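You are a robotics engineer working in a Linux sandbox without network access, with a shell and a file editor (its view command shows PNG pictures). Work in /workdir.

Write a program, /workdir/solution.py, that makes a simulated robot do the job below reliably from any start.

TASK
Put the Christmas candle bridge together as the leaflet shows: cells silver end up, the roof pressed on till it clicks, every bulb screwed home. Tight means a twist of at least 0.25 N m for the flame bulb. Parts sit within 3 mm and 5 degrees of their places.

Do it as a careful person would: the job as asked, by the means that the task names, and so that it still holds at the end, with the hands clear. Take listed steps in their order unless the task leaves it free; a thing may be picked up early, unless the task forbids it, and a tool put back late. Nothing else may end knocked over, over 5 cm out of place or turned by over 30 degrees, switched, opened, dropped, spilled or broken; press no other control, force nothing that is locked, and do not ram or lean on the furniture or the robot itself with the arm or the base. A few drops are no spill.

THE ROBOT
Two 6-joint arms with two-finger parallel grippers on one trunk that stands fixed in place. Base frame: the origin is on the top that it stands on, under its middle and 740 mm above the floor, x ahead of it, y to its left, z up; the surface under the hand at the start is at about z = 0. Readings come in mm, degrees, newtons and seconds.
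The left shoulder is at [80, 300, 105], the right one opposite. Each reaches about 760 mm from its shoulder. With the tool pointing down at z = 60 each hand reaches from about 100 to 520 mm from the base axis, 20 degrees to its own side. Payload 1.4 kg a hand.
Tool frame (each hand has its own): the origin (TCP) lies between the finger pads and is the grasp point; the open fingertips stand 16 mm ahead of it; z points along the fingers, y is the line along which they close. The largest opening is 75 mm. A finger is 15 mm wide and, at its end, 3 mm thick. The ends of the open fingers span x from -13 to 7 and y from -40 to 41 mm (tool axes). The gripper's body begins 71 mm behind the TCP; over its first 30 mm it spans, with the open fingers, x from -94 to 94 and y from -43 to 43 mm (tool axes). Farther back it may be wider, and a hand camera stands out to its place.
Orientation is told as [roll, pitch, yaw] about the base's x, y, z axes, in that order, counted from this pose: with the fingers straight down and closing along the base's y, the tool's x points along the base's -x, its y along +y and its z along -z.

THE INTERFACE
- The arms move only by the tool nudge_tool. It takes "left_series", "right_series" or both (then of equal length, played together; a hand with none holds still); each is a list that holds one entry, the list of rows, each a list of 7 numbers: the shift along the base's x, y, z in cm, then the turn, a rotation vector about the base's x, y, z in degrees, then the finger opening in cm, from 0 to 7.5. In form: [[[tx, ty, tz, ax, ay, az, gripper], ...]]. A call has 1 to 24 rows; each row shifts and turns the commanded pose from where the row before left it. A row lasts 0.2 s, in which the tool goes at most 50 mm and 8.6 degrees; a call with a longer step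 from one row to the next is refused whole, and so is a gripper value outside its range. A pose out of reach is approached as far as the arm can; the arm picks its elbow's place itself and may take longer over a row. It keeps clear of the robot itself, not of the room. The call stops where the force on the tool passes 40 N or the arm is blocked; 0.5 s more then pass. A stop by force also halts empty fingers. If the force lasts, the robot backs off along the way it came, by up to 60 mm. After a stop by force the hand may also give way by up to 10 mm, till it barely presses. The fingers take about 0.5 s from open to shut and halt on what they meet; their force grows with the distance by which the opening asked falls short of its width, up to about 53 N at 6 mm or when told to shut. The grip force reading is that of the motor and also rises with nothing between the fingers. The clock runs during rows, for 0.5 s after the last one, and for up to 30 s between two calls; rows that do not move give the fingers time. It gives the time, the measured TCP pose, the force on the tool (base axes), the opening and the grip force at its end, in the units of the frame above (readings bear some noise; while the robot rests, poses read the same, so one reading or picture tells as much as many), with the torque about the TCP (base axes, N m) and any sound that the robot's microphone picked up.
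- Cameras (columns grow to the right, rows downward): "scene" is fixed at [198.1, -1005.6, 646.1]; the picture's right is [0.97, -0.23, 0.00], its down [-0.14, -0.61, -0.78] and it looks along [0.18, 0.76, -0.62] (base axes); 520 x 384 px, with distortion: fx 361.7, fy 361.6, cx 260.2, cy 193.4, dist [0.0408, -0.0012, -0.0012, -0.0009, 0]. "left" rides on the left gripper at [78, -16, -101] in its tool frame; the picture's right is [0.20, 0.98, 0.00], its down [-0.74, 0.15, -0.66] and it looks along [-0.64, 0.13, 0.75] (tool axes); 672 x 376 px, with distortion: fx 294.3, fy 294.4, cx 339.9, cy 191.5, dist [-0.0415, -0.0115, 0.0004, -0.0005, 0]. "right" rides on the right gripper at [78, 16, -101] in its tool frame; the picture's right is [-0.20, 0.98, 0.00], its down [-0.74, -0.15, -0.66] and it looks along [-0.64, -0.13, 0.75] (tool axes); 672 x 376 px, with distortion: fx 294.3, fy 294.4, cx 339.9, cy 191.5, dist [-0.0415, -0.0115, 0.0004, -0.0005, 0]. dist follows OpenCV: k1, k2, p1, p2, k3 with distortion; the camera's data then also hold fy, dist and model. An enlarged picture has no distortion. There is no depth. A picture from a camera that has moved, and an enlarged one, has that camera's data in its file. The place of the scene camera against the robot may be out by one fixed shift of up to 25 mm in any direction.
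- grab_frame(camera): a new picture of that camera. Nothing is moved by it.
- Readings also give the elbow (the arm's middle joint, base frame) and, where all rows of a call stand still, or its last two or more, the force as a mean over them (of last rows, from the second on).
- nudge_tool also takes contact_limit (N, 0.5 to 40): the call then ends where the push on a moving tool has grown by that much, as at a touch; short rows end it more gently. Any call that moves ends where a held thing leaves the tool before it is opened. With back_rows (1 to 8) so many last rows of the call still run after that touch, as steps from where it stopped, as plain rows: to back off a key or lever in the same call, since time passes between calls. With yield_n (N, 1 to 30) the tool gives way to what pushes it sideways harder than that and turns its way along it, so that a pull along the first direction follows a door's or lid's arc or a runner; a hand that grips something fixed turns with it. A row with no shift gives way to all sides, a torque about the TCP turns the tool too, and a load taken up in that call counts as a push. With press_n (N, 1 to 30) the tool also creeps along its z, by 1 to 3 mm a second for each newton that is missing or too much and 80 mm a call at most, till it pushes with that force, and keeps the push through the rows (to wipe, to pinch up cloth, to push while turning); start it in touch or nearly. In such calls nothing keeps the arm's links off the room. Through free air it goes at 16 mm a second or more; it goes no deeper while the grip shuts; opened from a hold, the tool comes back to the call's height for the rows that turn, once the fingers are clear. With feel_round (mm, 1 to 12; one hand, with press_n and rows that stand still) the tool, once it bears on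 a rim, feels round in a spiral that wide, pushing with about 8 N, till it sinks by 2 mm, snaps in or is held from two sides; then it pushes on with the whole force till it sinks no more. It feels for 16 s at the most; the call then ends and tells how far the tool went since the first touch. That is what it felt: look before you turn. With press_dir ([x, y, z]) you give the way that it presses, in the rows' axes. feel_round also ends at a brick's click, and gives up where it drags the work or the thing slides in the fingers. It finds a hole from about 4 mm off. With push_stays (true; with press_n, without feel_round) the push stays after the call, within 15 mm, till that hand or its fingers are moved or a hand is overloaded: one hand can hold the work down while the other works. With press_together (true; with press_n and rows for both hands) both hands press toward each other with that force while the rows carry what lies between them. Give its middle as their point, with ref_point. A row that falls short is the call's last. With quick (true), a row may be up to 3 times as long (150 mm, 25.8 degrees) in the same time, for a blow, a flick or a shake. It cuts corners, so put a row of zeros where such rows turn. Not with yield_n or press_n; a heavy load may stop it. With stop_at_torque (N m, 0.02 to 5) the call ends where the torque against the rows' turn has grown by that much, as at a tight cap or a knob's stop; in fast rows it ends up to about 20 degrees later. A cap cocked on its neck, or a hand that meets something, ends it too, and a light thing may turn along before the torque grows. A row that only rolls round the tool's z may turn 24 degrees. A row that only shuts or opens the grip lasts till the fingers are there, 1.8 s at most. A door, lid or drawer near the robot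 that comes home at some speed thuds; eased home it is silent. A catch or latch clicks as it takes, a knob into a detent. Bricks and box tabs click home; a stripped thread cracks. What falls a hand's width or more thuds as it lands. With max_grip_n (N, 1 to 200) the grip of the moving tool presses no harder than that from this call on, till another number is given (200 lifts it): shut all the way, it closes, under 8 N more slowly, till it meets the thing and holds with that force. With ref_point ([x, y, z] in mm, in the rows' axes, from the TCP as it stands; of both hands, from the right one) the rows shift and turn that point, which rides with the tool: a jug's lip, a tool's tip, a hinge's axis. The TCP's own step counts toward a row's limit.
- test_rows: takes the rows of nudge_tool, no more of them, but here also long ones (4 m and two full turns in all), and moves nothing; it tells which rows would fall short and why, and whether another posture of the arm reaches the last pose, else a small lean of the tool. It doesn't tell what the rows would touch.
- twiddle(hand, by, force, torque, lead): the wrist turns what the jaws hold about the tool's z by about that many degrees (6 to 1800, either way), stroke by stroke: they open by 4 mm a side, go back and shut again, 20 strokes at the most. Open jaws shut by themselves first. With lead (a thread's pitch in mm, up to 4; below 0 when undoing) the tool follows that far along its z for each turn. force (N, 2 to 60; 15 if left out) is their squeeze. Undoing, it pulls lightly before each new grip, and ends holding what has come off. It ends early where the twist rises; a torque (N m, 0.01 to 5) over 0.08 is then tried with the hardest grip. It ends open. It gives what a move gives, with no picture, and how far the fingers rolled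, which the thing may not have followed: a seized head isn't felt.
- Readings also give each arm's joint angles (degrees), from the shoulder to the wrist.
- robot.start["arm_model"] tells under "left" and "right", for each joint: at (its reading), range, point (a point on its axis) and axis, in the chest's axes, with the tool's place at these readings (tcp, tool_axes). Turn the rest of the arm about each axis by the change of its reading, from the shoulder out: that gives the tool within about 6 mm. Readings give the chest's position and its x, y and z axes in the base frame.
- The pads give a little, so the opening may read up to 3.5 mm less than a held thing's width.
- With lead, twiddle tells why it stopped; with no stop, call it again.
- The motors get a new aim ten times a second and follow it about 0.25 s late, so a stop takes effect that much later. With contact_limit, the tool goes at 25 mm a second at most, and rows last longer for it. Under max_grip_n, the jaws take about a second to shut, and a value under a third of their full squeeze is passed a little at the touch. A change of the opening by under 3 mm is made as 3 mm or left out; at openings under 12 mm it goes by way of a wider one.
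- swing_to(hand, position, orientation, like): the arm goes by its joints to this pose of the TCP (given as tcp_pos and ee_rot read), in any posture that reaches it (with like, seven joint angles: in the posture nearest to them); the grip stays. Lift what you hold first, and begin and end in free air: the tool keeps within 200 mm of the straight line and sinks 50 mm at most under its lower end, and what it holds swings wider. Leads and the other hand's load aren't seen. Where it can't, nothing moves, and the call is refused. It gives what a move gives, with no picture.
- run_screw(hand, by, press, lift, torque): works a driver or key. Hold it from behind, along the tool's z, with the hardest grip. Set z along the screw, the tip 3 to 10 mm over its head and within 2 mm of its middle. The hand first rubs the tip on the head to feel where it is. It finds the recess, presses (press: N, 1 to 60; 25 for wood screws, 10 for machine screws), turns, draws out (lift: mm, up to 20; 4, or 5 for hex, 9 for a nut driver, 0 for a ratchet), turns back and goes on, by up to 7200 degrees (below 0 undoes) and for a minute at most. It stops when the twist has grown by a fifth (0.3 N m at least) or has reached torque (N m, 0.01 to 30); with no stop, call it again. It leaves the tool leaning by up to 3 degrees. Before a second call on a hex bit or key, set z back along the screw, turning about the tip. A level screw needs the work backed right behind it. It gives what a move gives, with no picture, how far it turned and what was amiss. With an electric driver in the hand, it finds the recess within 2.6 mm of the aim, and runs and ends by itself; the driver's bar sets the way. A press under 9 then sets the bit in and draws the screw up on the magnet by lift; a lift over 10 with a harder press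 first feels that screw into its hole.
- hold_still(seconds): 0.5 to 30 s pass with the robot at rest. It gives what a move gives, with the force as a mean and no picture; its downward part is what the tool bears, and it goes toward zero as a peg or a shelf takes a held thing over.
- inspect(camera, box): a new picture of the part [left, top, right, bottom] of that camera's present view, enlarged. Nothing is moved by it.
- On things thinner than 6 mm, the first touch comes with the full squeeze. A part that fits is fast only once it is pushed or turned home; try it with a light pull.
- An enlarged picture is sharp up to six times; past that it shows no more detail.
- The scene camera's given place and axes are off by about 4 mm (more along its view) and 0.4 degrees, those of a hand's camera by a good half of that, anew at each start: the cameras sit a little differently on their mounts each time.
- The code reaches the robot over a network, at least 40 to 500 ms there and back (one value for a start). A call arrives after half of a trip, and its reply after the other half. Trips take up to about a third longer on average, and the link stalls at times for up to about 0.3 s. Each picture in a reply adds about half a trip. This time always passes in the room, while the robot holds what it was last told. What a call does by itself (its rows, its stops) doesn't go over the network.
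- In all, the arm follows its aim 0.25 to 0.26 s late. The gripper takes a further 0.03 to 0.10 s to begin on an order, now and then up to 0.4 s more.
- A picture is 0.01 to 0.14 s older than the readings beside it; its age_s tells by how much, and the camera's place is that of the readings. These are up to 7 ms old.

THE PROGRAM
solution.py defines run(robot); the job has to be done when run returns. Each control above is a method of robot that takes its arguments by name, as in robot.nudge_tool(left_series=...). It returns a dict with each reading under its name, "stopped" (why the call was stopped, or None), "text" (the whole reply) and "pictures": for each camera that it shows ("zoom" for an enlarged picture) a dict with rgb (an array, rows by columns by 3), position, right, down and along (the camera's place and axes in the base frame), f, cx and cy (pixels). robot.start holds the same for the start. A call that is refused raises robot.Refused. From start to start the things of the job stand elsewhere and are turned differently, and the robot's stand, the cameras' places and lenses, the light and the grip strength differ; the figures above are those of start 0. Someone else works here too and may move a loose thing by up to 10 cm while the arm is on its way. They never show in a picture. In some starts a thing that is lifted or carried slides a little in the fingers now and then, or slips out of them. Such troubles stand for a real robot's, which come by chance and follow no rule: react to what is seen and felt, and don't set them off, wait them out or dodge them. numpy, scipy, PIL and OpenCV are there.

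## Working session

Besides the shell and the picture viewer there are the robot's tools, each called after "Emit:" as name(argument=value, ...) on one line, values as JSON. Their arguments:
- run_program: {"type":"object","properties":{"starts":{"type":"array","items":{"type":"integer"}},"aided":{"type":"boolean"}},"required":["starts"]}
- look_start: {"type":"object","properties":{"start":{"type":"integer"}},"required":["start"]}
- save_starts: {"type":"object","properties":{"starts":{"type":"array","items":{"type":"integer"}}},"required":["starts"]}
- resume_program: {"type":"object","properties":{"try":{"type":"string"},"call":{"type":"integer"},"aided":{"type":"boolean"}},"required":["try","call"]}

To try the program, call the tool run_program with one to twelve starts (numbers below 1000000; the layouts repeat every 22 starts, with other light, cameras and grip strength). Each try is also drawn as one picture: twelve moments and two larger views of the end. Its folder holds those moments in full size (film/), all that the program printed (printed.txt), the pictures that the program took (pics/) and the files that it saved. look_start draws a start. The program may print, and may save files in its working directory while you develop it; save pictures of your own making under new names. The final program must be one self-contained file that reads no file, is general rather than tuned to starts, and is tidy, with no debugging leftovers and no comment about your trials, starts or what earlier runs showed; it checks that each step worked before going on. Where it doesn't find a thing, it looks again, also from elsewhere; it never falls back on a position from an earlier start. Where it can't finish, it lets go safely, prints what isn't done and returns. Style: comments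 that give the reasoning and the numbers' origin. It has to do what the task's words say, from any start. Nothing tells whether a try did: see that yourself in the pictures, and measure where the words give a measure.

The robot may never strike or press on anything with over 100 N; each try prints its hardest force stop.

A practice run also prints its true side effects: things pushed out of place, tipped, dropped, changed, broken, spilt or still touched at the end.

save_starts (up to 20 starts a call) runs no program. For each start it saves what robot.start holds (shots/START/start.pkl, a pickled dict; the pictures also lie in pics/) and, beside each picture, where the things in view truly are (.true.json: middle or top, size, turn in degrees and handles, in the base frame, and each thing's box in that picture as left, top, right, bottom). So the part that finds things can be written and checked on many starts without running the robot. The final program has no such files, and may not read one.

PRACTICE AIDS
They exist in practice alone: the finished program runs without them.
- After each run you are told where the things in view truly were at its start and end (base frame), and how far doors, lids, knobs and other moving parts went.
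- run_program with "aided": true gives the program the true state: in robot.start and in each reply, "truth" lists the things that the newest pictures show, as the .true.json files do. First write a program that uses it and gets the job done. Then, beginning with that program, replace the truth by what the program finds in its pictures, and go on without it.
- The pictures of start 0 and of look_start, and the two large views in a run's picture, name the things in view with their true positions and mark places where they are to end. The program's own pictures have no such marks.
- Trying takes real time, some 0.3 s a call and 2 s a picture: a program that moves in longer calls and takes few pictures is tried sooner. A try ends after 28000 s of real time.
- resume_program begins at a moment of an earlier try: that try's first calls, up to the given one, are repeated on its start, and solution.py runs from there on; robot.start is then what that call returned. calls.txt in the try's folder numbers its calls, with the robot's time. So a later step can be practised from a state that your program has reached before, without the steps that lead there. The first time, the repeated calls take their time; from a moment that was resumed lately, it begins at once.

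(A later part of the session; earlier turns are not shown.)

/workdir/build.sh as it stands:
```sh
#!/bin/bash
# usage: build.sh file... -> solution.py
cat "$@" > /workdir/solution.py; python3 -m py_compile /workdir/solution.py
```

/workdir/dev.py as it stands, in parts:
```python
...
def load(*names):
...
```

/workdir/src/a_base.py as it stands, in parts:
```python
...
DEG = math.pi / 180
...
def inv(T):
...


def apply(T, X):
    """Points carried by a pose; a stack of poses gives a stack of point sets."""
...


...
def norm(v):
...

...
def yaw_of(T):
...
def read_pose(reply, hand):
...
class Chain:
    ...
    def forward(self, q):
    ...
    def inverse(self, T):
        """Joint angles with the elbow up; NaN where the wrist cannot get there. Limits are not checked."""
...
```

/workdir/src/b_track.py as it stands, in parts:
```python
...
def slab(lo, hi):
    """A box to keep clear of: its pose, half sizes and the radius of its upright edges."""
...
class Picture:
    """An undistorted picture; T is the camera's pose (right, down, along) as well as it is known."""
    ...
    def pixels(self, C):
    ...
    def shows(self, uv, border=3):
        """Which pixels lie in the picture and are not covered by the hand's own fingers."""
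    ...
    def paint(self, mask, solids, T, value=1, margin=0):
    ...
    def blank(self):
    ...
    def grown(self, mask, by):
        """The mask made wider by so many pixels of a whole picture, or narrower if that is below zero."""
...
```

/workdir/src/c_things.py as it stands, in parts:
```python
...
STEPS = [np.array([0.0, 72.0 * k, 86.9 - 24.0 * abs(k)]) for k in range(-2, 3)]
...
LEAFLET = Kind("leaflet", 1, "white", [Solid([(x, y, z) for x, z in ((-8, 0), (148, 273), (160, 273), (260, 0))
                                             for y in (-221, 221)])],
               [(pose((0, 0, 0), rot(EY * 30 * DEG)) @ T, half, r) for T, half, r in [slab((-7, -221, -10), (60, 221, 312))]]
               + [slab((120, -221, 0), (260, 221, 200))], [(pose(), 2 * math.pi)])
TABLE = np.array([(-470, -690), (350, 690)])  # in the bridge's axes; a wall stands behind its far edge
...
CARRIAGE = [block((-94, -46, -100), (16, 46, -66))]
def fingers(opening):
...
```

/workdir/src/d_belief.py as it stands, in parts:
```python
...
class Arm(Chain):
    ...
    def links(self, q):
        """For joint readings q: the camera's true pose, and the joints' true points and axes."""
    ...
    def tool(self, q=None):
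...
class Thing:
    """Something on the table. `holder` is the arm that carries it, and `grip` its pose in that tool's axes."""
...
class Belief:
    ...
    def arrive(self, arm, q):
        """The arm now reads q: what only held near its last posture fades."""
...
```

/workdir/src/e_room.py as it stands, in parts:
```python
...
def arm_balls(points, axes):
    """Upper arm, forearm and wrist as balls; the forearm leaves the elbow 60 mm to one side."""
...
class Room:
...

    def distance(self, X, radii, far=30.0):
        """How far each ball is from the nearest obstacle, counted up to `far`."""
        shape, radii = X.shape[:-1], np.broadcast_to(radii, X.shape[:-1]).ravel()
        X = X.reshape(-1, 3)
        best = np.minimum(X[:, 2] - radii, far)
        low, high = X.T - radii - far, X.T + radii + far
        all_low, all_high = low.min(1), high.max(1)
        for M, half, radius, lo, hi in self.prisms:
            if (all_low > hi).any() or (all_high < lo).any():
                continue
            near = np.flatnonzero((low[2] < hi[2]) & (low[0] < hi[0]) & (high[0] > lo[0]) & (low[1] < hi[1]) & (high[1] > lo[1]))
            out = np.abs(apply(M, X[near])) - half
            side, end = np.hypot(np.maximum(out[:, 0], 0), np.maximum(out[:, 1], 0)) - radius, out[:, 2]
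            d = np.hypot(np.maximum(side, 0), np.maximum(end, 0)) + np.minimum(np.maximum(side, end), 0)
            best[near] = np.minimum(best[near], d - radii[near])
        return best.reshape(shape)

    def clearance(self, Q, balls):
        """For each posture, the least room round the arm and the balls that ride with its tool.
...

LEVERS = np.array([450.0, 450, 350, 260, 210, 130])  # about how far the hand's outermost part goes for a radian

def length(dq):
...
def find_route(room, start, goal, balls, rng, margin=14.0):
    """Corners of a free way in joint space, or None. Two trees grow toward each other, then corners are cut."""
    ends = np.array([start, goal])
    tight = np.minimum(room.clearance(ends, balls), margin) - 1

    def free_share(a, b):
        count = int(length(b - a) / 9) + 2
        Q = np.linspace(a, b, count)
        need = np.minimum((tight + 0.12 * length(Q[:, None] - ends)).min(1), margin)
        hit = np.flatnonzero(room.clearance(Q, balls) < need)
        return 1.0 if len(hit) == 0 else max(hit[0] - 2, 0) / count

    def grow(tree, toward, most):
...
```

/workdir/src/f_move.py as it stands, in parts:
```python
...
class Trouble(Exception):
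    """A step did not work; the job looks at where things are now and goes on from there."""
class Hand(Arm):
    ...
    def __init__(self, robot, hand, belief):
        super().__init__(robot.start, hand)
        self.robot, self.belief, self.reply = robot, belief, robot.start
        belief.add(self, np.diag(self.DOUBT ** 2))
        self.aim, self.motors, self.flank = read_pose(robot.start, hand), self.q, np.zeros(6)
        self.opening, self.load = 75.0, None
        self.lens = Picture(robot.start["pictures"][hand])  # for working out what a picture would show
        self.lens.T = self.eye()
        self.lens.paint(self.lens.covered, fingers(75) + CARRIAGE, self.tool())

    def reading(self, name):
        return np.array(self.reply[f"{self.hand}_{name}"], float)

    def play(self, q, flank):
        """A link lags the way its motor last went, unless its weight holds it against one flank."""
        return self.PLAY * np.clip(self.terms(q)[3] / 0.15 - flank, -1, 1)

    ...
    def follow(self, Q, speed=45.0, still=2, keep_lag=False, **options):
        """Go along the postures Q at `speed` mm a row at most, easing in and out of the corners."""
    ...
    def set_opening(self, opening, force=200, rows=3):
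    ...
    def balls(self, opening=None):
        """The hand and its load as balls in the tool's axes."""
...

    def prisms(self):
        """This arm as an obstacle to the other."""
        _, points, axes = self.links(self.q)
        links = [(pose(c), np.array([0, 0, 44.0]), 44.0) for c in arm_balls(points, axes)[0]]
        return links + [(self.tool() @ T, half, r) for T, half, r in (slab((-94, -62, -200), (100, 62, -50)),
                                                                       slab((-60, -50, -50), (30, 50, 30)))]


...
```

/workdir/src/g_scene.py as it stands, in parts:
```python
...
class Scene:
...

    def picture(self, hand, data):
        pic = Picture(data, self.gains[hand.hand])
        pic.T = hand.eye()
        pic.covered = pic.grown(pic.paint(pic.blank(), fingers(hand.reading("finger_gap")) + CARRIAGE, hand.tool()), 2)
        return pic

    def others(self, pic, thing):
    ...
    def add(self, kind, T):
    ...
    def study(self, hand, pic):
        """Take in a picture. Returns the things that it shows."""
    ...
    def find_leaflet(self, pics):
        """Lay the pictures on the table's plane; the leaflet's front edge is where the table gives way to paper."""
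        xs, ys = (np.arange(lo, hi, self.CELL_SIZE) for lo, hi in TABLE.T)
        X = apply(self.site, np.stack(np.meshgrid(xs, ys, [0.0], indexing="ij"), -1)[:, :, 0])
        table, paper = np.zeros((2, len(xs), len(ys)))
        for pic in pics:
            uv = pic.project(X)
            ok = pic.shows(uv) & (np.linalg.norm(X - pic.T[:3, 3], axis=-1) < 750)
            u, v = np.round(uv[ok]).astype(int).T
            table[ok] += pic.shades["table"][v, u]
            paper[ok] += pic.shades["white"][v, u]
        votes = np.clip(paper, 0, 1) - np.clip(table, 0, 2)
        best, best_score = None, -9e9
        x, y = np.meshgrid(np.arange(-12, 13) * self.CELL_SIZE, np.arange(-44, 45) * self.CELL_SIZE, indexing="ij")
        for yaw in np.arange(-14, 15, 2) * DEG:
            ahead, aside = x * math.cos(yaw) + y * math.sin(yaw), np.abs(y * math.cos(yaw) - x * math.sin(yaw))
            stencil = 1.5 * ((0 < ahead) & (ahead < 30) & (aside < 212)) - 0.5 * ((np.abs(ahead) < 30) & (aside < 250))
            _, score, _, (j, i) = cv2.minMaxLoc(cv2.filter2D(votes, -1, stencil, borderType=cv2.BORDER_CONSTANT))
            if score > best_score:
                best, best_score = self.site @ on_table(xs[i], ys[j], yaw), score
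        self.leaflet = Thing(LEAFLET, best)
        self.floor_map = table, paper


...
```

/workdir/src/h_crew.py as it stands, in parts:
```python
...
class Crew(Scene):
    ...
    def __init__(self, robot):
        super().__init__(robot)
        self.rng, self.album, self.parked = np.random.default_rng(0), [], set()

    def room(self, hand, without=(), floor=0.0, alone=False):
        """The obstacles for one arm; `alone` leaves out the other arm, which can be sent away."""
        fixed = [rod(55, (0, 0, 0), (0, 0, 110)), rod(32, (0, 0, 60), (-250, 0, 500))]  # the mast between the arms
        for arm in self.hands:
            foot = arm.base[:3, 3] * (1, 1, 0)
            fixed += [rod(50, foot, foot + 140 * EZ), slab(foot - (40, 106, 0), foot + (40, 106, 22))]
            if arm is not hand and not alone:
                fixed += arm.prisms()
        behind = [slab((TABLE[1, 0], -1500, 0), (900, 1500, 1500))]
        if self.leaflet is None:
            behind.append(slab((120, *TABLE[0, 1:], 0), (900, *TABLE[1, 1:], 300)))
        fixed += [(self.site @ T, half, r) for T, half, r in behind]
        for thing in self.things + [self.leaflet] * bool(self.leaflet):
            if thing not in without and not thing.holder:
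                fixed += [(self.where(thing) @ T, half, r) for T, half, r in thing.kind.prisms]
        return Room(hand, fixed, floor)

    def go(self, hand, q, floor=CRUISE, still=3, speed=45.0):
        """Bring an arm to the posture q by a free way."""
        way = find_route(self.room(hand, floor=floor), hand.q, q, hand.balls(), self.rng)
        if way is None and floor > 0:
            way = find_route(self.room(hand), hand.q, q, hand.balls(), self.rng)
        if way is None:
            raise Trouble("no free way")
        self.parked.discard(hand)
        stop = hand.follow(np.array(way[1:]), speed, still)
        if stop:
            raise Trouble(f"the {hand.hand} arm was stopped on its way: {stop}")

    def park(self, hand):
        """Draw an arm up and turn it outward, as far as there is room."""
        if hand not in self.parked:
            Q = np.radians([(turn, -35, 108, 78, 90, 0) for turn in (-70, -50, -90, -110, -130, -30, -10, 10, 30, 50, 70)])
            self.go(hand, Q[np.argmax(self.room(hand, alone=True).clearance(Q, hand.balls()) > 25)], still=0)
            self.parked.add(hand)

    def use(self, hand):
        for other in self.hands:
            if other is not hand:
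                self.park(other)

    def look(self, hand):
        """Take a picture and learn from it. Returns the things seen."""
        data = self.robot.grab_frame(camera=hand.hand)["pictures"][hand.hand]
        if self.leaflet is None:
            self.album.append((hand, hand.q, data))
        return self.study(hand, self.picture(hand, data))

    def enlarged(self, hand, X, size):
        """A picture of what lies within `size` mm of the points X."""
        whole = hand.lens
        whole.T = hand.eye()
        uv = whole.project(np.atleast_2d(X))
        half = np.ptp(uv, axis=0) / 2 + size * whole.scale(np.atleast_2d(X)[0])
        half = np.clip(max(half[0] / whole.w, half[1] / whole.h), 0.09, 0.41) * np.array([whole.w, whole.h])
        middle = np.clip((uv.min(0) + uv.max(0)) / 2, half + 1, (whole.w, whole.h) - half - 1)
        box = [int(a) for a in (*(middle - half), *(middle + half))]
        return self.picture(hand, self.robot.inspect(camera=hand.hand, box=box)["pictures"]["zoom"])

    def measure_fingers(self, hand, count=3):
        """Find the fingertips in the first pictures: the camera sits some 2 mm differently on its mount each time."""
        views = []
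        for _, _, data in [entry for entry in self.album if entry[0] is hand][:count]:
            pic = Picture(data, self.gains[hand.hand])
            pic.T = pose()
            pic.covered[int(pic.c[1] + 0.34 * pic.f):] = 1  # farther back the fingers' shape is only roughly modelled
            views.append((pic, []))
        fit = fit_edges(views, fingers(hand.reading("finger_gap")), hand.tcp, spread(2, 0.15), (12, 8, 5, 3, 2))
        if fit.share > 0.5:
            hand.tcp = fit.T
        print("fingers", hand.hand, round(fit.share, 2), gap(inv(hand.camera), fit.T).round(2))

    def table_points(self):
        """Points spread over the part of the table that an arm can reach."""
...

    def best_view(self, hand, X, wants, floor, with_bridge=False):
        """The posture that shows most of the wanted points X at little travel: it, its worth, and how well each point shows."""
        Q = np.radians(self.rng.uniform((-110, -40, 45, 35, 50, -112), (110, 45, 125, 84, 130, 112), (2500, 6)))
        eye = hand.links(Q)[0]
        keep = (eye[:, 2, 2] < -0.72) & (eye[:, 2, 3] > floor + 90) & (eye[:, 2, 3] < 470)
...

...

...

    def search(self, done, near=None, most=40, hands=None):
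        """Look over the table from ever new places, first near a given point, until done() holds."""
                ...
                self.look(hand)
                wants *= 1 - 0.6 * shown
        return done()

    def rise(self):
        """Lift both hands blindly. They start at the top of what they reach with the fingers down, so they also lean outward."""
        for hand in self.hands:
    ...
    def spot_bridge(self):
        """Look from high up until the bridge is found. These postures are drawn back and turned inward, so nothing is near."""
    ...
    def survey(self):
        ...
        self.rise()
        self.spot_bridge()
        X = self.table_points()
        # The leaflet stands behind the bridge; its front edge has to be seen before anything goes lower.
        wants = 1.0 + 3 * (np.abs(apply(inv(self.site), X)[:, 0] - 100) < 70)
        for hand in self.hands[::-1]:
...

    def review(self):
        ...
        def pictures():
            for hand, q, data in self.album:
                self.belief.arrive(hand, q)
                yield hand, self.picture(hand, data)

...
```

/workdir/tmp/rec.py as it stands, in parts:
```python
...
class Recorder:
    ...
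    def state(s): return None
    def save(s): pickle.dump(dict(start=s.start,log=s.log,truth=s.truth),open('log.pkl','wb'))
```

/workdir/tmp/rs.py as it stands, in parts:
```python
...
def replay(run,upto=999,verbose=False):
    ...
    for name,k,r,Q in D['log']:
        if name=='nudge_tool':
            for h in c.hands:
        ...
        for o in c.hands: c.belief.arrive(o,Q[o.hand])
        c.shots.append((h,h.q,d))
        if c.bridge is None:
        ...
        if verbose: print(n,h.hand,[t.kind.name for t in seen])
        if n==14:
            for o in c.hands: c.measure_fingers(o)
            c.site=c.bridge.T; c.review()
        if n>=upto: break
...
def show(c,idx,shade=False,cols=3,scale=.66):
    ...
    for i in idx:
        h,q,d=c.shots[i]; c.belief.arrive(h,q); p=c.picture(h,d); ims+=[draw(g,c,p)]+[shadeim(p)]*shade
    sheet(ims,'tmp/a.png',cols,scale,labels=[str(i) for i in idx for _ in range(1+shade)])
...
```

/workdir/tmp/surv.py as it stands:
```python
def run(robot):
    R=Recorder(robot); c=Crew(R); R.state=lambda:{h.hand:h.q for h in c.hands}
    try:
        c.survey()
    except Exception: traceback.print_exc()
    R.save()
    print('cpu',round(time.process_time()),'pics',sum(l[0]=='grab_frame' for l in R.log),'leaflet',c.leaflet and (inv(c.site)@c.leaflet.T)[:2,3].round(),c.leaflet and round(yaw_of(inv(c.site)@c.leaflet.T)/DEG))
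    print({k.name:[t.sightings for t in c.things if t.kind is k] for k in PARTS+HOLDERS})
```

```bash
cd /workdir; python3 - <<'E'
s=open('/workdir/src/h_crew.py').read()
a=s.index('    def best_view'); b=s.index('    def search')
s=s[:a]+'''    def lookouts(self, hand):
        """Postures, but for the first joint, in which the camera looks down from 270 to 480 mm; few of all postures do."""
        Q = np.radians(self.rng.uniform((0, -45, 45, 35, 40, -112), (0, 40, 130, 84, 140, 112), (25000, 6)))
        eye = hand.forward(Q) @ hand.camera
        return Q[(eye[:, 2, 2] < -0.72) & (eye[:, 2, 3] > 270) & (eye[:, 2, 3] < 480)]

    def best_view(self, hand, X, wants, floor, with_bridge=False):
        """The posture that shows most of the wanted points X at little travel: it, its worth, and how well each point shows."""
        Q = self.rng.choice(self.perches[hand], 900)
        Q[:, 0] = np.radians(self.rng.uniform(-115, 115, len(Q)))
        eye, lens = hand.eye(Q), hand.lens()
        keep = (eye @ hand.tcp)[:, 2, 3] > floor + 35

        def showing(eyes, points):
            C = apply(inv(eyes), points)
            distance = np.linalg.norm(C, axis=-1)
            return lens.shows(lens.pixels(C), 25) * (distance < 680) * np.minimum((340 / distance) ** 2, 1)

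        if with_bridge:
            keep &= (showing(eye, apply(self.bridge.T, STEPS)) > 0).sum(1) >= 4
        Q, shown = Q[keep][:300], showing(eye[keep][:300], X)
        worth = shown @ wants / (1 + length(Q - hand.q) / 1500) * (length(Q - hand.q) > 60)
        room, order = self.room(hand, floor=floor, alone=True), np.argsort(-worth)
        for some in (order[i:i + 30] for i in range(0, len(order), 30)):
            for k in some[room.clearance(Q[some], hand.balls()) > 25]:
                return Q[k], worth[k], shown[k]
        return None, 0.0, None

'''+s[b:]
s=s.replace('''np.random.default_rng(0), [], set()
''','''np.random.default_rng(0), [], set()
        self.perches = {hand: self.lookouts(hand) for hand in self.hands}
''')
s=s.replace('''        whole = hand.lens
        whole.T = hand.eye()
''','''        whole = hand.lens()
''')
s=s.replace('''                    wants *= 1 - 0.6 * shown
            self.measure_fingers(hand)
''','''                    wants *= 1 - 0.6 * shown
                if k == 1:
                    self.measure_fingers(hand)
                    hand.set_opening(0, rows=1)  # shut fingers hide less
''')
s=s.replace('''            self.album.append((hand, hand.q, data))
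        return self.study(hand, self.picture(hand, data))''','''            self.album.append((hand, hand.q, hand.reading("finger_gap"), data))
        return self.study(hand, self.picture(hand, data))''')
s=s.replace("for _, _, data in [entry for entry in self.album if entry[0] is hand][:count]:","for *_, data in [entry for entry in self.album if entry[0] is hand]:").replace("def measure_fingers(self, hand, count=3)","def measure_fingers(self, hand)")
s=s.replace('''            for hand, q, data in self.album:
                self.belief.arrive(hand, q)
                yield hand, self.picture(hand, data)''','''            for hand, q, opening, data in self.album:
                self.belief.arrive(hand, q)
                yield hand, self.picture(hand, data, opening)''')
s=s.replace('''            if other is not hand:
                self.park(other)''','''            if other is not hand:
                self.park(other)''')
s=s.replace('''            self.go(hand, Q[np.argmax(self.room(hand, alone=True).clearance(Q, hand.balls()) > 25)], still=0)
''','''            self.go(hand, Q[np.argmax(np.minimum(self.room(hand).clearance(Q, hand.balls()), 28))], still=0)
''')
open('/workdir/src/h_crew.py','w').write(s)
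s=open('/workdir/src/g_scene.py').read()
s=s.replace('''    def picture(self, hand, data):
        pic = Picture(data, self.gains[hand.hand])
        pic.T = hand.eye()
        pic.covered = pic.grown(pic.paint(pic.blank(), fingers(hand.reading("finger_gap")) + CARRIAGE, hand.tool()), 2)
        return pic
''','''    def picture(self, hand, data, opening=None):
        return hand.lens(Picture(data, self.gains[hand.hand]), opening)
''')
s=s.replace('''        self.leaflet = Thing(LEAFLET, best)
        self.floor_map = table, paper
''','''        self.leaflet = Thing(LEAFLET, best)
        self.floor_map = table, paper, best_score
''')
open('/workdir/src/g_scene.py','w').write(s)
s=open('/workdir/src/f_move.py').read()
a=s.index('        self.lens = Picture'); b=s.index('    def reading')
s=s[:a]+'''        self.first_picture = Picture(robot.start["pictures"][hand])

'''+s[b:]
s=s.replace('''    def play(self, q, flank):''','''    def lens(self, pic=None, opening=None):
        """A picture told where it was taken from and where the fingers are in it; or a stand-in, to see what one would show."""
        pic = pic or self.first_picture
        pic.T = self.eye()
        own = fingers(self.reading("finger_gap") if opening is None else opening) + CARRIAGE
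        pic.covered = pic.grown(pic.paint(pic.blank(), own, self.tool()), 2)
        return pic

    def play(self, q, flank):''')
open('/workdir/src/f_move.py','w').write(s)
s=open('/workdir/tmp/rs.py').read()
s=s.replace("c.shots.append((h,h.q,d))","c.shots.append((h,h.q,d,h.reply))").replace("h,q,d=c.shots[i]; c.belief.arrive(h,q)","h,q,d,h.reply=c.shots[i]; c.belief.arrive(h,q)")
s=s.replace("""        if n==14:
            for o in c.hands: c.measure_fingers(o)
""","""        first[h.hand]+=1
        if first[h.hand]==2: c.measure_fingers(h)
        if n==D.get('phase1',14):
""")
open('/workdir/tmp/rs.py','w').write(s)
s=open('/workdir/tmp/rec.py').read()
s=s.replace("def save(s): pickle.dump(dict(","def save(s,**k): pickle.dump(dict(**k,")
open('/workdir/tmp/rec.py','w').write(s)
s=open('/workdir/tmp/surv.py').read()
s=s.replace("R.save()","R.save(phase1=len(c.album))").replace("'leaflet',","len(c.album),'leaflet',c.leaflet and round(c.floor_map[2]),")
open('/workdir/tmp/surv.py','w').write(s)
E
cat > tmp/t2.py <<'E'
from rs import *
c,D=replay('012_start20',0); 
for h in c.hands:
    Q=np.radians([(turn, -35, 108, 78, 90, 0) for turn in (-70, -50, -90, -110, -130, -30, -10, 10, 30, 50, 70)]); print(h.hand,np.degrees(h.q),c.room(h).clearance(h.q[None],h.balls()),c.room(h).clearance(Q,h.balls()))
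    X=c.table_points(); t=time.time(); print(c.best_view(h,X,np.ones(len(X)),215,True)[:2],time.time()-t,len(c.perches[h]))
print(c.site)
E
./py tmp/t2.py
```

```text
left [ 11.41 -18.47  93.79  73.82  89.57  10.91] [-23.7] [-25.   -25.   -25.   -25.   -25.   -25.   -25.   -21.33 -21.33 -37.18 -46.  ]
(None, 0.0) 0.008825302124023438 1529
right [ 22.05 -14.97  92.08  84.21  62.24  90.14] [30.] [30. 30. 30. 30. 30. 30. 30. 30. 30. 30. 30.]
(array([-0.22,  0.32,  1.17,  1.45,  0.8 ,  1.93]), np.float64(115.22602459628335)) 0.009131669998168945 1455
[[   0.68   -0.73   -0.    435.26]
 [   0.73    0.68    0.   -194.45]
 [   0.     -0.      1.     -0.  ]
 [   0.      0.      0.      1.  ]]
```

```bash
cd /workdir; python3 - <<'E'
s=open('/workdir/src/h_crew.py').read()
s=s.replace("behind.append(slab((120, *TABLE[0, 1:], 0), (900, *TABLE[1, 1:], 300)))","behind.append(slab((120, -690, 0), (900, 250, 300)))  # wherever behind the bridge it may stand")
open('/workdir/src/h_crew.py','w').write(s)
E
./py tmp/t2.py; ./build.sh src/{a_base,b_track,c_things,d_belief,e_room,f_move,g_scene,h_crew}.py tmp/rec.py tmp/surv.py; rm -rf runs/012*/log.pkl
```

```text
left [ 11.41 -18.47  93.79  73.82  89.57  10.91] [30.] [25.39 26.23 29.35 29.35 29.35 22.95 29.35 29.35 29.35 29.35 29.35]
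(array([ 0.75, -0.11,  1.45,  1.42,  0.92,  1.61]), np.float64(106.10779934932444)) 0.008053302764892578 1529
right [ 22.05 -14.97  92.08  84.21  62.24  90.14] [30.] [30. 30. 30. 30. 30. 30. 30. 30. 30. 30. 30.]
(array([-0.22,  0.32,  1.17,  1.45,  0.8 ,  1.93]), np.float64(115.22602459628335)) 0.008475542068481445 1455
[[   0.68   -0.73   -0.    435.26]
 [   0.73    0.68    0.   -194.45]
 [   0.     -0.      1.     -0.  ]
 [   0.      0.      0.      1.  ]]
```

Emit:
run_program(starts=[0,20], aided=true)

```text
start 0: the program ran to its end; ended at 92 s after 45 calls; force stops 0; side effects: none; picture: runs/013_start0/film.png
truly, at the start (base frame, mm): drip dish middle [259.0, 197.0, 6.0], turned 6.0 degrees; candle sleeve middle [231.0, 22.0, 31.0], turned -140.0 degrees; drip dish middle [602.0, 72.0, 6.0], turned -150.0 degrees; candle sleeve middle [349.0, 116.0, 31.0], turned 28.0 degrees; drip dish middle [277.0, 119.0, 6.0], turned -6.0 degrees; candle sleeve middle [289.0, 69.0, 31.0], turned 10.0 degrees; drip dish middle [178.0, -178.0, 6.0], turned 67.0 degrees; candle sleeve middle [210.0, 101.0, 31.0], turned 149.0 degrees; drip dish middle [484.0, -174.0, 6.0], turned -148.0 degrees; candle sleeve middle [218.0, -77.0, 31.0], turned -45.0 degrees; green cell middle [472.0, -322.0, 25.0], turned 45.0 degrees; green cell middle [200.0, -475.0, 25.0], turned -53.0 degrees; flame bulb middle [349.0, -586.0, 10.0], turned 82.0 degrees; flame bulb middle [312.0, -457.0, 10.0], turned -82.0 degrees; flame bulb middle [171.0, -389.0, 10.0], turned -153.0 degrees; flame bulb middle [220.0, -535.0, 10.0], turned -28.0 degrees
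truly, at the end (base frame, mm): drip dish middle [259.0, 197.0, 6.0], turned 6.0 degrees; candle sleeve middle [231.0, 22.0, 31.0], turned -140.0 degrees; drip dish middle [602.0, 72.0, 6.0], turned -150.0 degrees; candle sleeve middle [349.0, 116.0, 31.0], turned 28.0 degrees; drip dish middle [277.0, 119.0, 6.0], turned -6.0 degrees; candle sleeve middle [289.0, 69.0, 31.0], turned 10.0 degrees; drip dish middle [178.0, -178.0, 6.0], turned 67.0 degrees; candle sleeve middle [210.0, 101.0, 31.0], turned 149.0 degrees; drip dish middle [484.0, -174.0, 6.0], turned -148.0 degrees; candle sleeve middle [218.0, -77.0, 31.0], turned -45.0 degrees; green cell middle [472.0, -322.0, 25.0], turned 45.0 degrees; green cell middle [200.0, -475.0, 25.0], turned -53.0 degrees; flame bulb middle [349.0, -586.0, 10.0], turned 82.0 degrees; flame bulb middle [312.0, -457.0, 10.0], turned -82.0 degrees; flame bulb middle [171.0, -389.0, 10.0], turned -153.0 degrees; flame bulb middle [220.0, -535.0, 10.0], turned -28.0 degrees
spot right 22 0.5
fingers right 0.95 [-0.64  1.26  2.44  0.   -0.01 -0.  ]
fingers left 0.97 [-0.79  6.25  3.5  -0.    0.01  0.  ]
Traceback (most recent call last):
  File "solution.py", line 1501, in run
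    c.survey()
    ~~~~~~~~^^
  File "solution.py", line 1469, in survey
    self.search(lambda: all(len(self.loose(kind)) >= kind.count for kind in PARTS))
    ~~~~~~~~~~~^^^^^^^^^^^^^^^^^^^^^^^^^^^^^^^^^^^^^^^^^^^^^^^^^^^^^^^^^^^^^^^^^^^^
  File "solution.py", line 1418, in search
    self.go(hand, q, 110)
    ~~~~~~~^^^^^^^^^^^^^^
  File "solution.py", line 1319, in go
    raise Trouble("no free way")
<run_path>.Trouble: no free way
cpu 8 pics 18 14 leaflet 771 [ 136. -276.] 2
{'cell': [2, 3], 'roof': [2], 'dish': [6, 6, 5, 6, 6], 'sleeve': [5, 8, 8, 6, 2, 7], 'bulb': [2], 'bulb strip': [2], 'peg strip': [11], 'cell block': [4]}

start 20: the program ran to its end; ended at 93 s after 53 calls; force stops 0; side effects: none; picture: runs/013_start20/film.png
truly, at the start (base frame, mm): drip dish middle [135.0, 219.0, 6.0], turned 105.0 degrees; candle sleeve middle [13.0, -134.0, 31.0], turned -47.0 degrees; drip dish middle [208.0, -275.0, 6.0], turned -172.0 degrees; drip dish middle [138.0, -125.0, 6.0], turned -125.0 degrees; candle sleeve middle [15.0, 105.0, 31.0], turned 41.0 degrees; drip dish middle [311.0, 178.0, 6.0], turned -83.0 degrees; candle sleeve middle [107.0, -42.0, 31.0], turned 69.0 degrees; drip dish middle [320.0, -300.0, 6.0], turned 130.0 degrees; candle sleeve middle [105.0, -189.0, 31.0], turned 59.0 degrees; green cell middle [163.0, -347.0, 25.0], turned 126.0 degrees; green cell middle [386.0, -492.0, 25.0], turned 109.0 degrees; flame bulb middle [700.0, -601.0, 10.0], turned -162.0 degrees; flame bulb middle [538.0, -408.0, 10.0], turned 147.0 degrees; flame bulb middle [355.0, -339.0, 10.0], turned -61.0 degrees; flame bulb middle [725.0, -402.0, 10.0], turned 152.0 degrees; flame bulb middle [638.0, -363.0, 10.0], turned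 134.0 degrees
truly, at the end (base frame, mm): drip dish middle [135.0, 219.0, 6.0], turned 105.0 degrees; candle sleeve middle [13.0, -134.0, 31.0], turned -47.0 degrees; drip dish middle [208.0, -275.0, 6.0], turned -172.0 degrees; candle sleeve middle [-45.0, 62.0, 31.0], turned -18.0 degrees; drip dish middle [138.0, -125.0, 6.0], turned -125.0 degrees; candle sleeve middle [15.0, 105.0, 31.0], turned 41.0 degrees; drip dish middle [311.0, 178.0, 6.0], turned -83.0 degrees; candle sleeve middle [107.0, -42.0, 31.0], turned 69.0 degrees; drip dish middle [320.0, -300.0, 6.0], turned 130.0 degrees; candle sleeve middle [105.0, -189.0, 31.0], turned 59.0 degrees; green cell middle [163.0, -347.0, 25.0], turned 126.0 degrees; green cell middle [386.0, -492.0, 25.0], turned 109.0 degrees; flame bulb middle [700.0, -601.0, 10.0], turned -162.0 degrees; flame bulb middle [538.0, -408.0, 10.0], turned 147.0 degrees; flame bulb middle [355.0, -339.0, 10.0], turned -61.0 degrees; flame bulb middle [725.0, -402.0, 10.0], turned 152.0 degrees
spot right 22 0.51
fingers right 0.93 [ 0.6   1.87 -2.    0.    0.    0.01]
fingers left 0.86 [-3.28  0.01  3.02  0.01 -0.    0.01]
Traceback (most recent call last):
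  File "solution.py", line 1501, in run
    c.survey()
    ~~~~~~~~^^
  File "solution.py", line 1469, in survey
    self.search(lambda: all(len(self.loose(kind)) >= kind.count for kind in PARTS))
    ~~~~~~~~~~~^^^^^^^^^^^^^^^^^^^^^^^^^^^^^^^^^^^^^^^^^^^^^^^^^^^^^^^^^^^^^^^^^^^^
  File "solution.py", line 1418, in search
    self.go(hand, q, 110)
    ~~~~~~~^^^^^^^^^^^^^^
  File "solution.py", line 1323, in go
    raise Trouble(f"the {hand.hand} arm was stopped on its way: {stop}")
<run_path>.Trouble: the left arm was stopped on its way: stopped in row 9 (left hand): the arm was blocked (hand on something outside); the commanded pose is now the measured one
cpu 6 pics 22 14 leaflet 776 [ 112. -312.] 2
{'cell': [4], 'roof': [1, 4], 'dish': [8, 10, 8, 5, 1], 'sleeve': [10, 11, 10, 11, 5], 'bulb': [9, 8, 13, 4, 1], 'bulb strip': [1], 'peg strip': [19], 'cell block': [10]}
```

```bash
cd /workdir; cat > tmp/t2.py <<'E'
from rs import *
D=pickle.load(open('runs/013_start20/log.pkl','rb'))
for n,k,r,Q in D['log'][-3:]:
    if n=='nudge_tool': print(len(k['left_series'][0]),r['left_joint angles'],r['left_tcp_pos'],r['left_ft_force'],r['right_joint angles'],r['text'][:400])
c,D=replay('013_start20'); h=c.hands[0]
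n,k,r,Q=D['log'][-1]; q=h.inverse(read_pose(r,'left')); print(c.room(h).clearance(np.array([h.q,q]),h.balls(0)), apply(inv(c.site),h.links(q)[1]), inv(c.site)@h.tool(q))
E
./py tmp/t2.py; ls runs/013_start20/film; python3 tools.py tmp/a.png 2 1 $(ls runs/013_start20/film/* | tail -4)
```

```text
24 [18.6, 9.9, 0.0, 70.1, 84.0, 75.0, -76.9] [395.5, 185.1, 227.6] [1.0, -1.5, -1.6] [-130.4, -35.1, 0.0, 107.5, 78.4, 90.1, -0.5] t: 90.7
left_tcp_pos: [395.5, 185.1, 227.6]
left_ee_rot: [12.9, -17.8, -99.7]
left_ft_force: [1.0, -1.5, -1.6]
left_ft_torque: [-0.03, -0.04, -0.02]
left_finger_gap: 0.0
left_finger_force: 43.6
left_joint angles: [18.6, 9.9, 0.0, 70.1, 84.0, 75.0, -76.9]
left_elbow: [121.9, 279.0, 365.1]
right_tcp_pos: [-45.9, -423.4, 221.5]
right_ee_rot: [-0.4, -29.3, -129.8]
right_ft_force: [0.1, -0.4, 0.1]
righ
12 [17.6, 3.2, 0.0, 80.3, 88.1, 87.7, -104.8] [373.6, 238.2, 218.1] [-2.9, -3.9, -0.6] [-130.4, -35.1, 0.0, 107.5, 78.4, 90.1, -0.5] t: 93.4
left_tcp_pos: [373.6, 238.2, 218.1]
left_ee_rot: [8.6, -0.1, -122.5]
left_ft_force: [-2.9, -3.9, -0.6]
left_ft_torque: [0.32, -0.36, 0.14]
left_finger_gap: 0.0
left_finger_force: 43.4
left_joint angles: [17.6, 3.2, 0.0, 80.3, 88.1, 87.7, -104.8]
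left_elbow: [93.1, 288.8, 369.0]
left hand out of reach, approached as far as the arm can: row 8 (row 8: joint 6 at its end (1 is at the shoulder)
fingers right 0.93 [ 0.6   1.87 -2.    0.    0.    0.01]
fingers left 0.86 [-3.28  0.01  3.02  0.01 -0.    0.01]
[-20.18 -23.42] [[ 96.68 614.23  98.56]
 [106.2  596.65  98.82]
 [110.82 585.07 362.52]
 [222.23 378.25 454.39]
 [226.59 371.05 380.87]
 [226.59 371.05 380.87]] [[  0.98   0.17   0.   270.73]
 [  0.17  -0.98  -0.12 358.26]
 [ -0.02   0.12  -0.99 217.24]
 [  0.     0.     0.     1.  ]]
00_0s.png
01_5s.png
02_20s.png
03_26s.png
04_33s.png
05_47s.png
06_53s.png
07_64s.png
08_72s.png
09_77s.png
10_91s.png
11_93s.png
```

View /workdir/tmp/a.png

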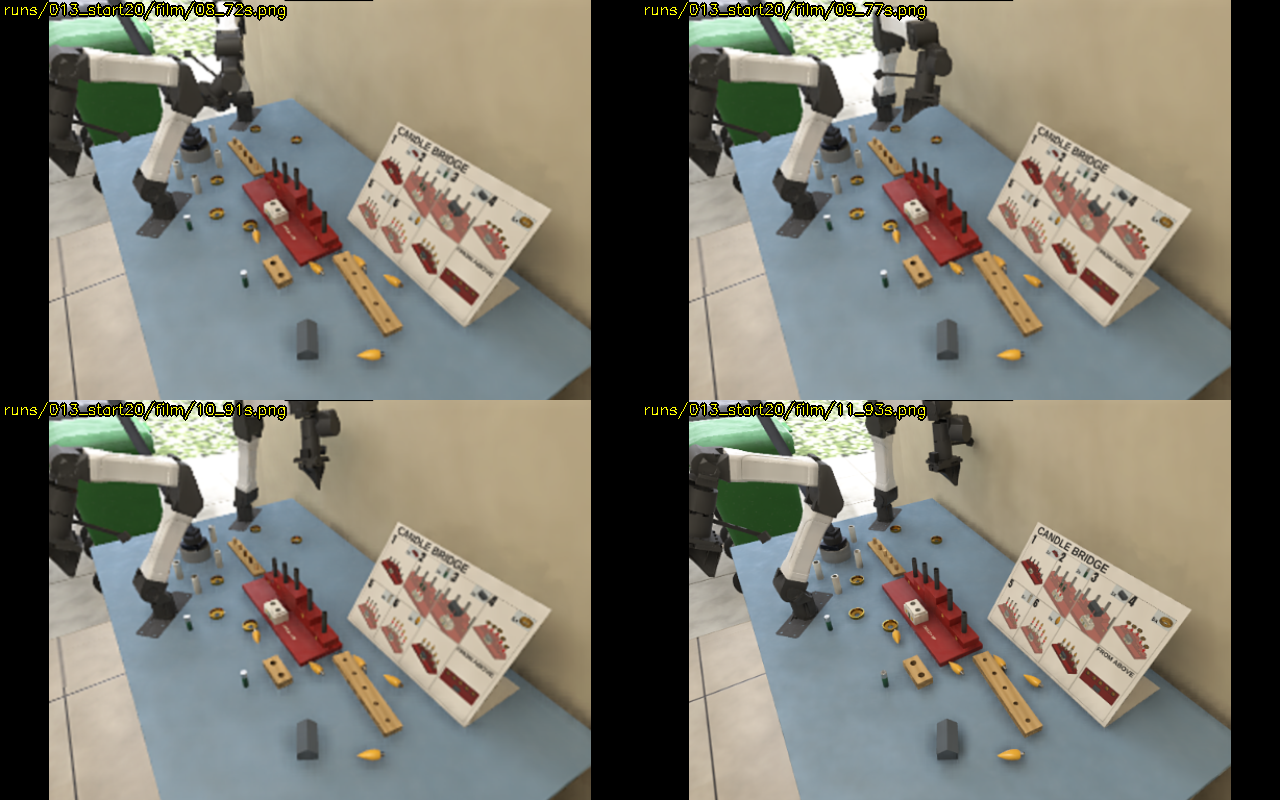

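```bash
cd /workdir; cat > tmp/t2.py <<'E'
from rs import *
for run in('013_start20','013_start0'):
  c,D=replay(run)
  for h in c.hands:
    R=c.room(h); print(h.hand,np.degrees(h.q),R.clearance(h.q[None],h.balls(0)))
    P=R.prisms
    for p in P:
        R.prisms=[p]; d=R.clearance(h.q[None],h.balls(0))
        if d<20: print('   ',d,p[3],p[4])
  print(c.site[:3,3],yaw_of(c.site)/DEG,c.bridge.T[:3,3],yaw_of(c.bridge.T)/DEG,[h.base[:3,3] for h in c.hands],[np.degrees(h.slack[0]) for h in c.hands])
E
./py tmp/t2.py
```

```text
fingers right 0.93 [ 0.6   1.87 -2.    0.    0.    0.01]
fingers left 0.86 [-3.28  0.01  3.02  0.01 -0.    0.01]
left [60.89 30.69 50.52 76.53 60.65 96.33] [-20.18]
    [-1.6] [ 101.16 -245.79  274.6 ] [ 189.16 -157.79  362.6 ]
    [-20.18] [ 112.24 -232.18  332.01] [ 200.24 -144.18  420.01]
    [12.87] [  86.3  -262.39  344.19] [ 174.3  -174.39  432.19]
right [-130.48  -35.17  107.79   78.13   89.56    0.  ] [-50.]
    [-50.] [  82.93 -212.81  218.05] [346.02  25.48 473.51]
    [-0.39] [ 123.48 -220.72  172.98] [270.14 -70.99 313.51]
[ 427.8  -202.42    0.  ] 45.17531093250984 [ 428.21 -199.86    0.03] 45.73501635599076 [array([ 60.3 , 299.14,  98.57]), array([  60.39, -303.39,  103.06])] [array([-0.23,  0.  , -0.48,  2.88, -1.26, -3.81]), array([-0.01, -0.26,  0.4 ,  0.01, -2.05,  2.08])]
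fingers right 0.95 [-0.64  1.26  2.44  0.   -0.01 -0.  ]
fingers left 0.97 [-0.81  6.23  3.52 -0.    0.01  0.  ]
left [ 82.91   8.8   87.97  69.69 116.84 -82.52] [1.25]
    [18.39] [  26.93 -215.47  275.94] [ 114.93 -127.47  363.94]
    [1.25] [  26.88 -197.82  333.31] [ 114.88 -109.82  421.31]
right [-90.81 -35.44 108.09  78.3   89.7   -0.63] [-6.75]
    [-6.75] [  48.97 -115.48  290.85] [136.97 -27.48 378.85]
    [12.85] [  11.31 -127.15  184.06] [278.92  93.06 430.01]
[ 413.08 -211.24    0.  ] -0.8323890912954661 [ 413.99 -210.41    0.03] -0.5180338347928827 [array([ 51.68, 301.61, 101.47]), array([  69.24, -303.59,  104.16])] [array([-0.09, -0.05,  0.02, -3.38, -0.87,  3.14]), array([-0.21,  0.24, -0.17,  0.94, -1.8 , -0.32])]
```

```bash
cd /workdir; python3 - <<'E'
s=open('/workdir/src/e_room.py').read()
a=s.index('    def distance(self'); b=s.index('LEVERS = ')
s=s[:a]+'''    def distances(self, X, radii, far=30.0):
        """For each set of balls in the stack X, how far it is from each prism, counted up to `far`."""
        sets, radii = len(X), np.tile(radii, len(X))
        X = X.reshape(-1, 3)
        found = np.full((sets, len(self.prisms)), far)
        low, high = X.T - radii - far, X.T + radii + far
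        all_low, all_high = low.min(1), high.max(1)
        for k, (M, half, radius, lo, hi) in enumerate(self.prisms):
            if (all_low > hi).any() or (all_high < lo).any():
                continue
            near = np.flatnonzero((low[2] < hi[2]) & (low[0] < hi[0]) & (high[0] > lo[0]) & (low[1] < hi[1]) & (high[1] > lo[1]))
            out = np.abs(apply(M, X[near])) - half
            side, end = np.hypot(np.maximum(out[:, 0], 0), np.maximum(out[:, 1], 0)) - radius, out[:, 2]
            d = np.full(len(X), far)
            d[near] = np.hypot(np.maximum(side, 0), np.maximum(end, 0)) + np.minimum(np.maximum(side, end), 0) - radii[near]
            found[:, k] = d.reshape(sets, -1).min(1)
        return found

    def clearances(self, Q, balls):
        """For each posture, how far the arm and the balls on its tool are from each prism, from itself, and last from the floor.

        What is far from the fingertips is less exactly known and modelled, so it is counted up to 5 mm larger."""
        eye, points, axes = self.arm.links(Q)
        X = apply(eye @ self.arm.tcp, balls[:, :3])
        radii = balls[:, 3] + np.clip((-balls[:, 2] - 20) / 15, 0, 5)
        links, thick = arm_balls(points, axes)
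        own = np.linalg.norm(X[:, ::4, None] - links[:, None, :4], axis=-1) - radii[::4, None] - thick[:4]
        return np.c_[self.distances(np.concatenate([X, links], 1), np.r_[radii, thick]), own.min((1, 2)),
                     (links[..., 2] - thick).min(1), (X[..., 2] - radii).min(1) - self.floor]

    def clearance(self, Q, balls):
        return self.clearances(Q, balls).min(1) if len(Q) else np.zeros(0)


'''+s[b:]
s=s.replace('''    tight = np.minimum(room.clearance(ends, balls), margin) - 1
''','''    tight = room.clearances(ends, balls) - 1  # what is close at either end may be left or neared along a slope
''')
s=s.replace('''        need = np.minimum((tight + 0.12 * length(Q[:, None] - ends)).min(1), margin)
        hit = np.flatnonzero(room.clearance(Q, balls) < need)''','''        need = np.minimum((tight + 0.12 * length(Q[:, None] - ends)[..., None]).min(1), margin)
        hit = np.flatnonzero((room.clearances(Q, balls) < need).any(1))''')
open('/workdir/src/e_room.py','w').write(s)

s=open('/workdir/src/f_move.py').read()
s=s.replace('''    def prisms(self):
        """This arm as an obstacle to the other."""
        _, points, axes = self.links(self.q)''','''    def prisms(self, q):
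        """This arm in the posture q, as an obstacle to the other."""
        eye, points, axes = self.links(q)''').replace("(self.tool() @ T, half, r)","(eye @ self.tcp @ T, half, r)")
s=s.replace("self.opening, self.load = 75.0, None","self.opening, self.load, self.parking = 75.0, None, None")
open('/workdir/src/f_move.py','w').write(s)

s=open('/workdir/src/h_crew.py').read()
s=s.replace('''    def room(self, hand, without=(), floor=0.0, alone=False):
        """The obstacles for one arm; `alone` leaves out the other arm, which can be sent away."""''','''    def room(self, hand, without=(), floor=0.0, now=False):
        """The obstacles for one arm, with the other arm where it is parked, or where it is `now`."""''')
s=s.replace('''            if arm is not hand and not alone:
                fixed += arm.prisms()''','''            if arm is not hand and (now or arm.parking is not None):
                fixed += arm.prisms(arm.q if now else arm.parking)''')
a=s.index('    def go(self'); b=s.index('    def use(self')
s=s[:a]+'''    def go(self, hand, q, floor=CRUISE, still=3, speed=45.0):
        """Bring an arm to the posture q by a free way."""
        way = find_route(self.room(hand, floor=floor, now=True), hand.q, q, hand.balls(), self.rng)
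        if way is None and floor > 0:
            way = find_route(self.room(hand, now=True), hand.q, q, hand.balls(), self.rng)
        if way is None:
            raise Trouble("no free way")
        self.parked.discard(hand)
        stop = hand.follow(np.array(way[1:]), speed, still)
        if stop:
            raise Trouble(f"the {hand.hand} arm was stopped on its way: {stop}")

    def find_parking(self, hand):
        """A raised posture that is turned outward as far as there is room, with the elbow over the arm's own foot."""
        Q = np.radians([(turn, back, 80 - back, 80, 90, 0) for back in (0, -15, -30) for turn in (-75, -95, -55, -115, -35, -135)])
        hand.parking = Q[np.argmax(np.minimum(self.room(hand).clearance(Q, hand.balls(75)), 22))]

    def park(self, hand):
        if hand not in self.parked:
            self.go(hand, hand.parking, still=0)
            self.parked.add(hand)

'''+s[b:]
s=s.replace("self.room(hand, floor=floor, alone=True)","self.room(hand, floor=floor)")
s=s.replace('''        self.spot_bridge()
        X =''','''        self.spot_bridge()
        for hand in self.hands:
            self.find_parking(hand)
        X =''')
open('/workdir/src/h_crew.py','w').write(s)
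E
cat > tmp/t2.py <<'E'
from rs import *
c,D=replay('013_start20',0); h=c.hands[0]
Q=np.radians([(turn, back, 80 - back, 80, 90, 0) for back in (0, -15, -30) for turn in (-75, -95, -55, -115, -35, -135)])
print(c.room(h).clearance(Q,h.balls(75)),h.tool(Q)[::6,:3,3]); c.find_parking(h); print(np.degrees(h.parking))
print(find_route(c.room(h,floor=75,now=True),h.q,h.parking,h.balls(),c.rng))
E
./py tmp/t2.py
```

```text
[-45.   -20.9  -45.    30.   -45.    30.   -21.33   9.83 -42.    30.   -39.46  30.    20.58  30.    14.12  30.    13.31  30.  ] [[135.5  581.76 229.78]
 [117.81 515.76 220.78]
 [101.33 454.26 194.41]]
[-115.    0.   80.   80.   90.    0.]
[array([-1.56, -0.62,  1.89,  1.36,  1.57,  0.01]), array([-2.01,  0.  ,  1.4 ,  1.4 ,  1.57,  0.  ])]
```

```bash
cd /workdir; ./build.sh src/{a_base,b_track,c_things,d_belief,e_room,f_move,g_scene,h_crew}.py tmp/rec.py tmp/surv.py; rm -rf runs/013*/log.pkl
```

```text
(no output)
```

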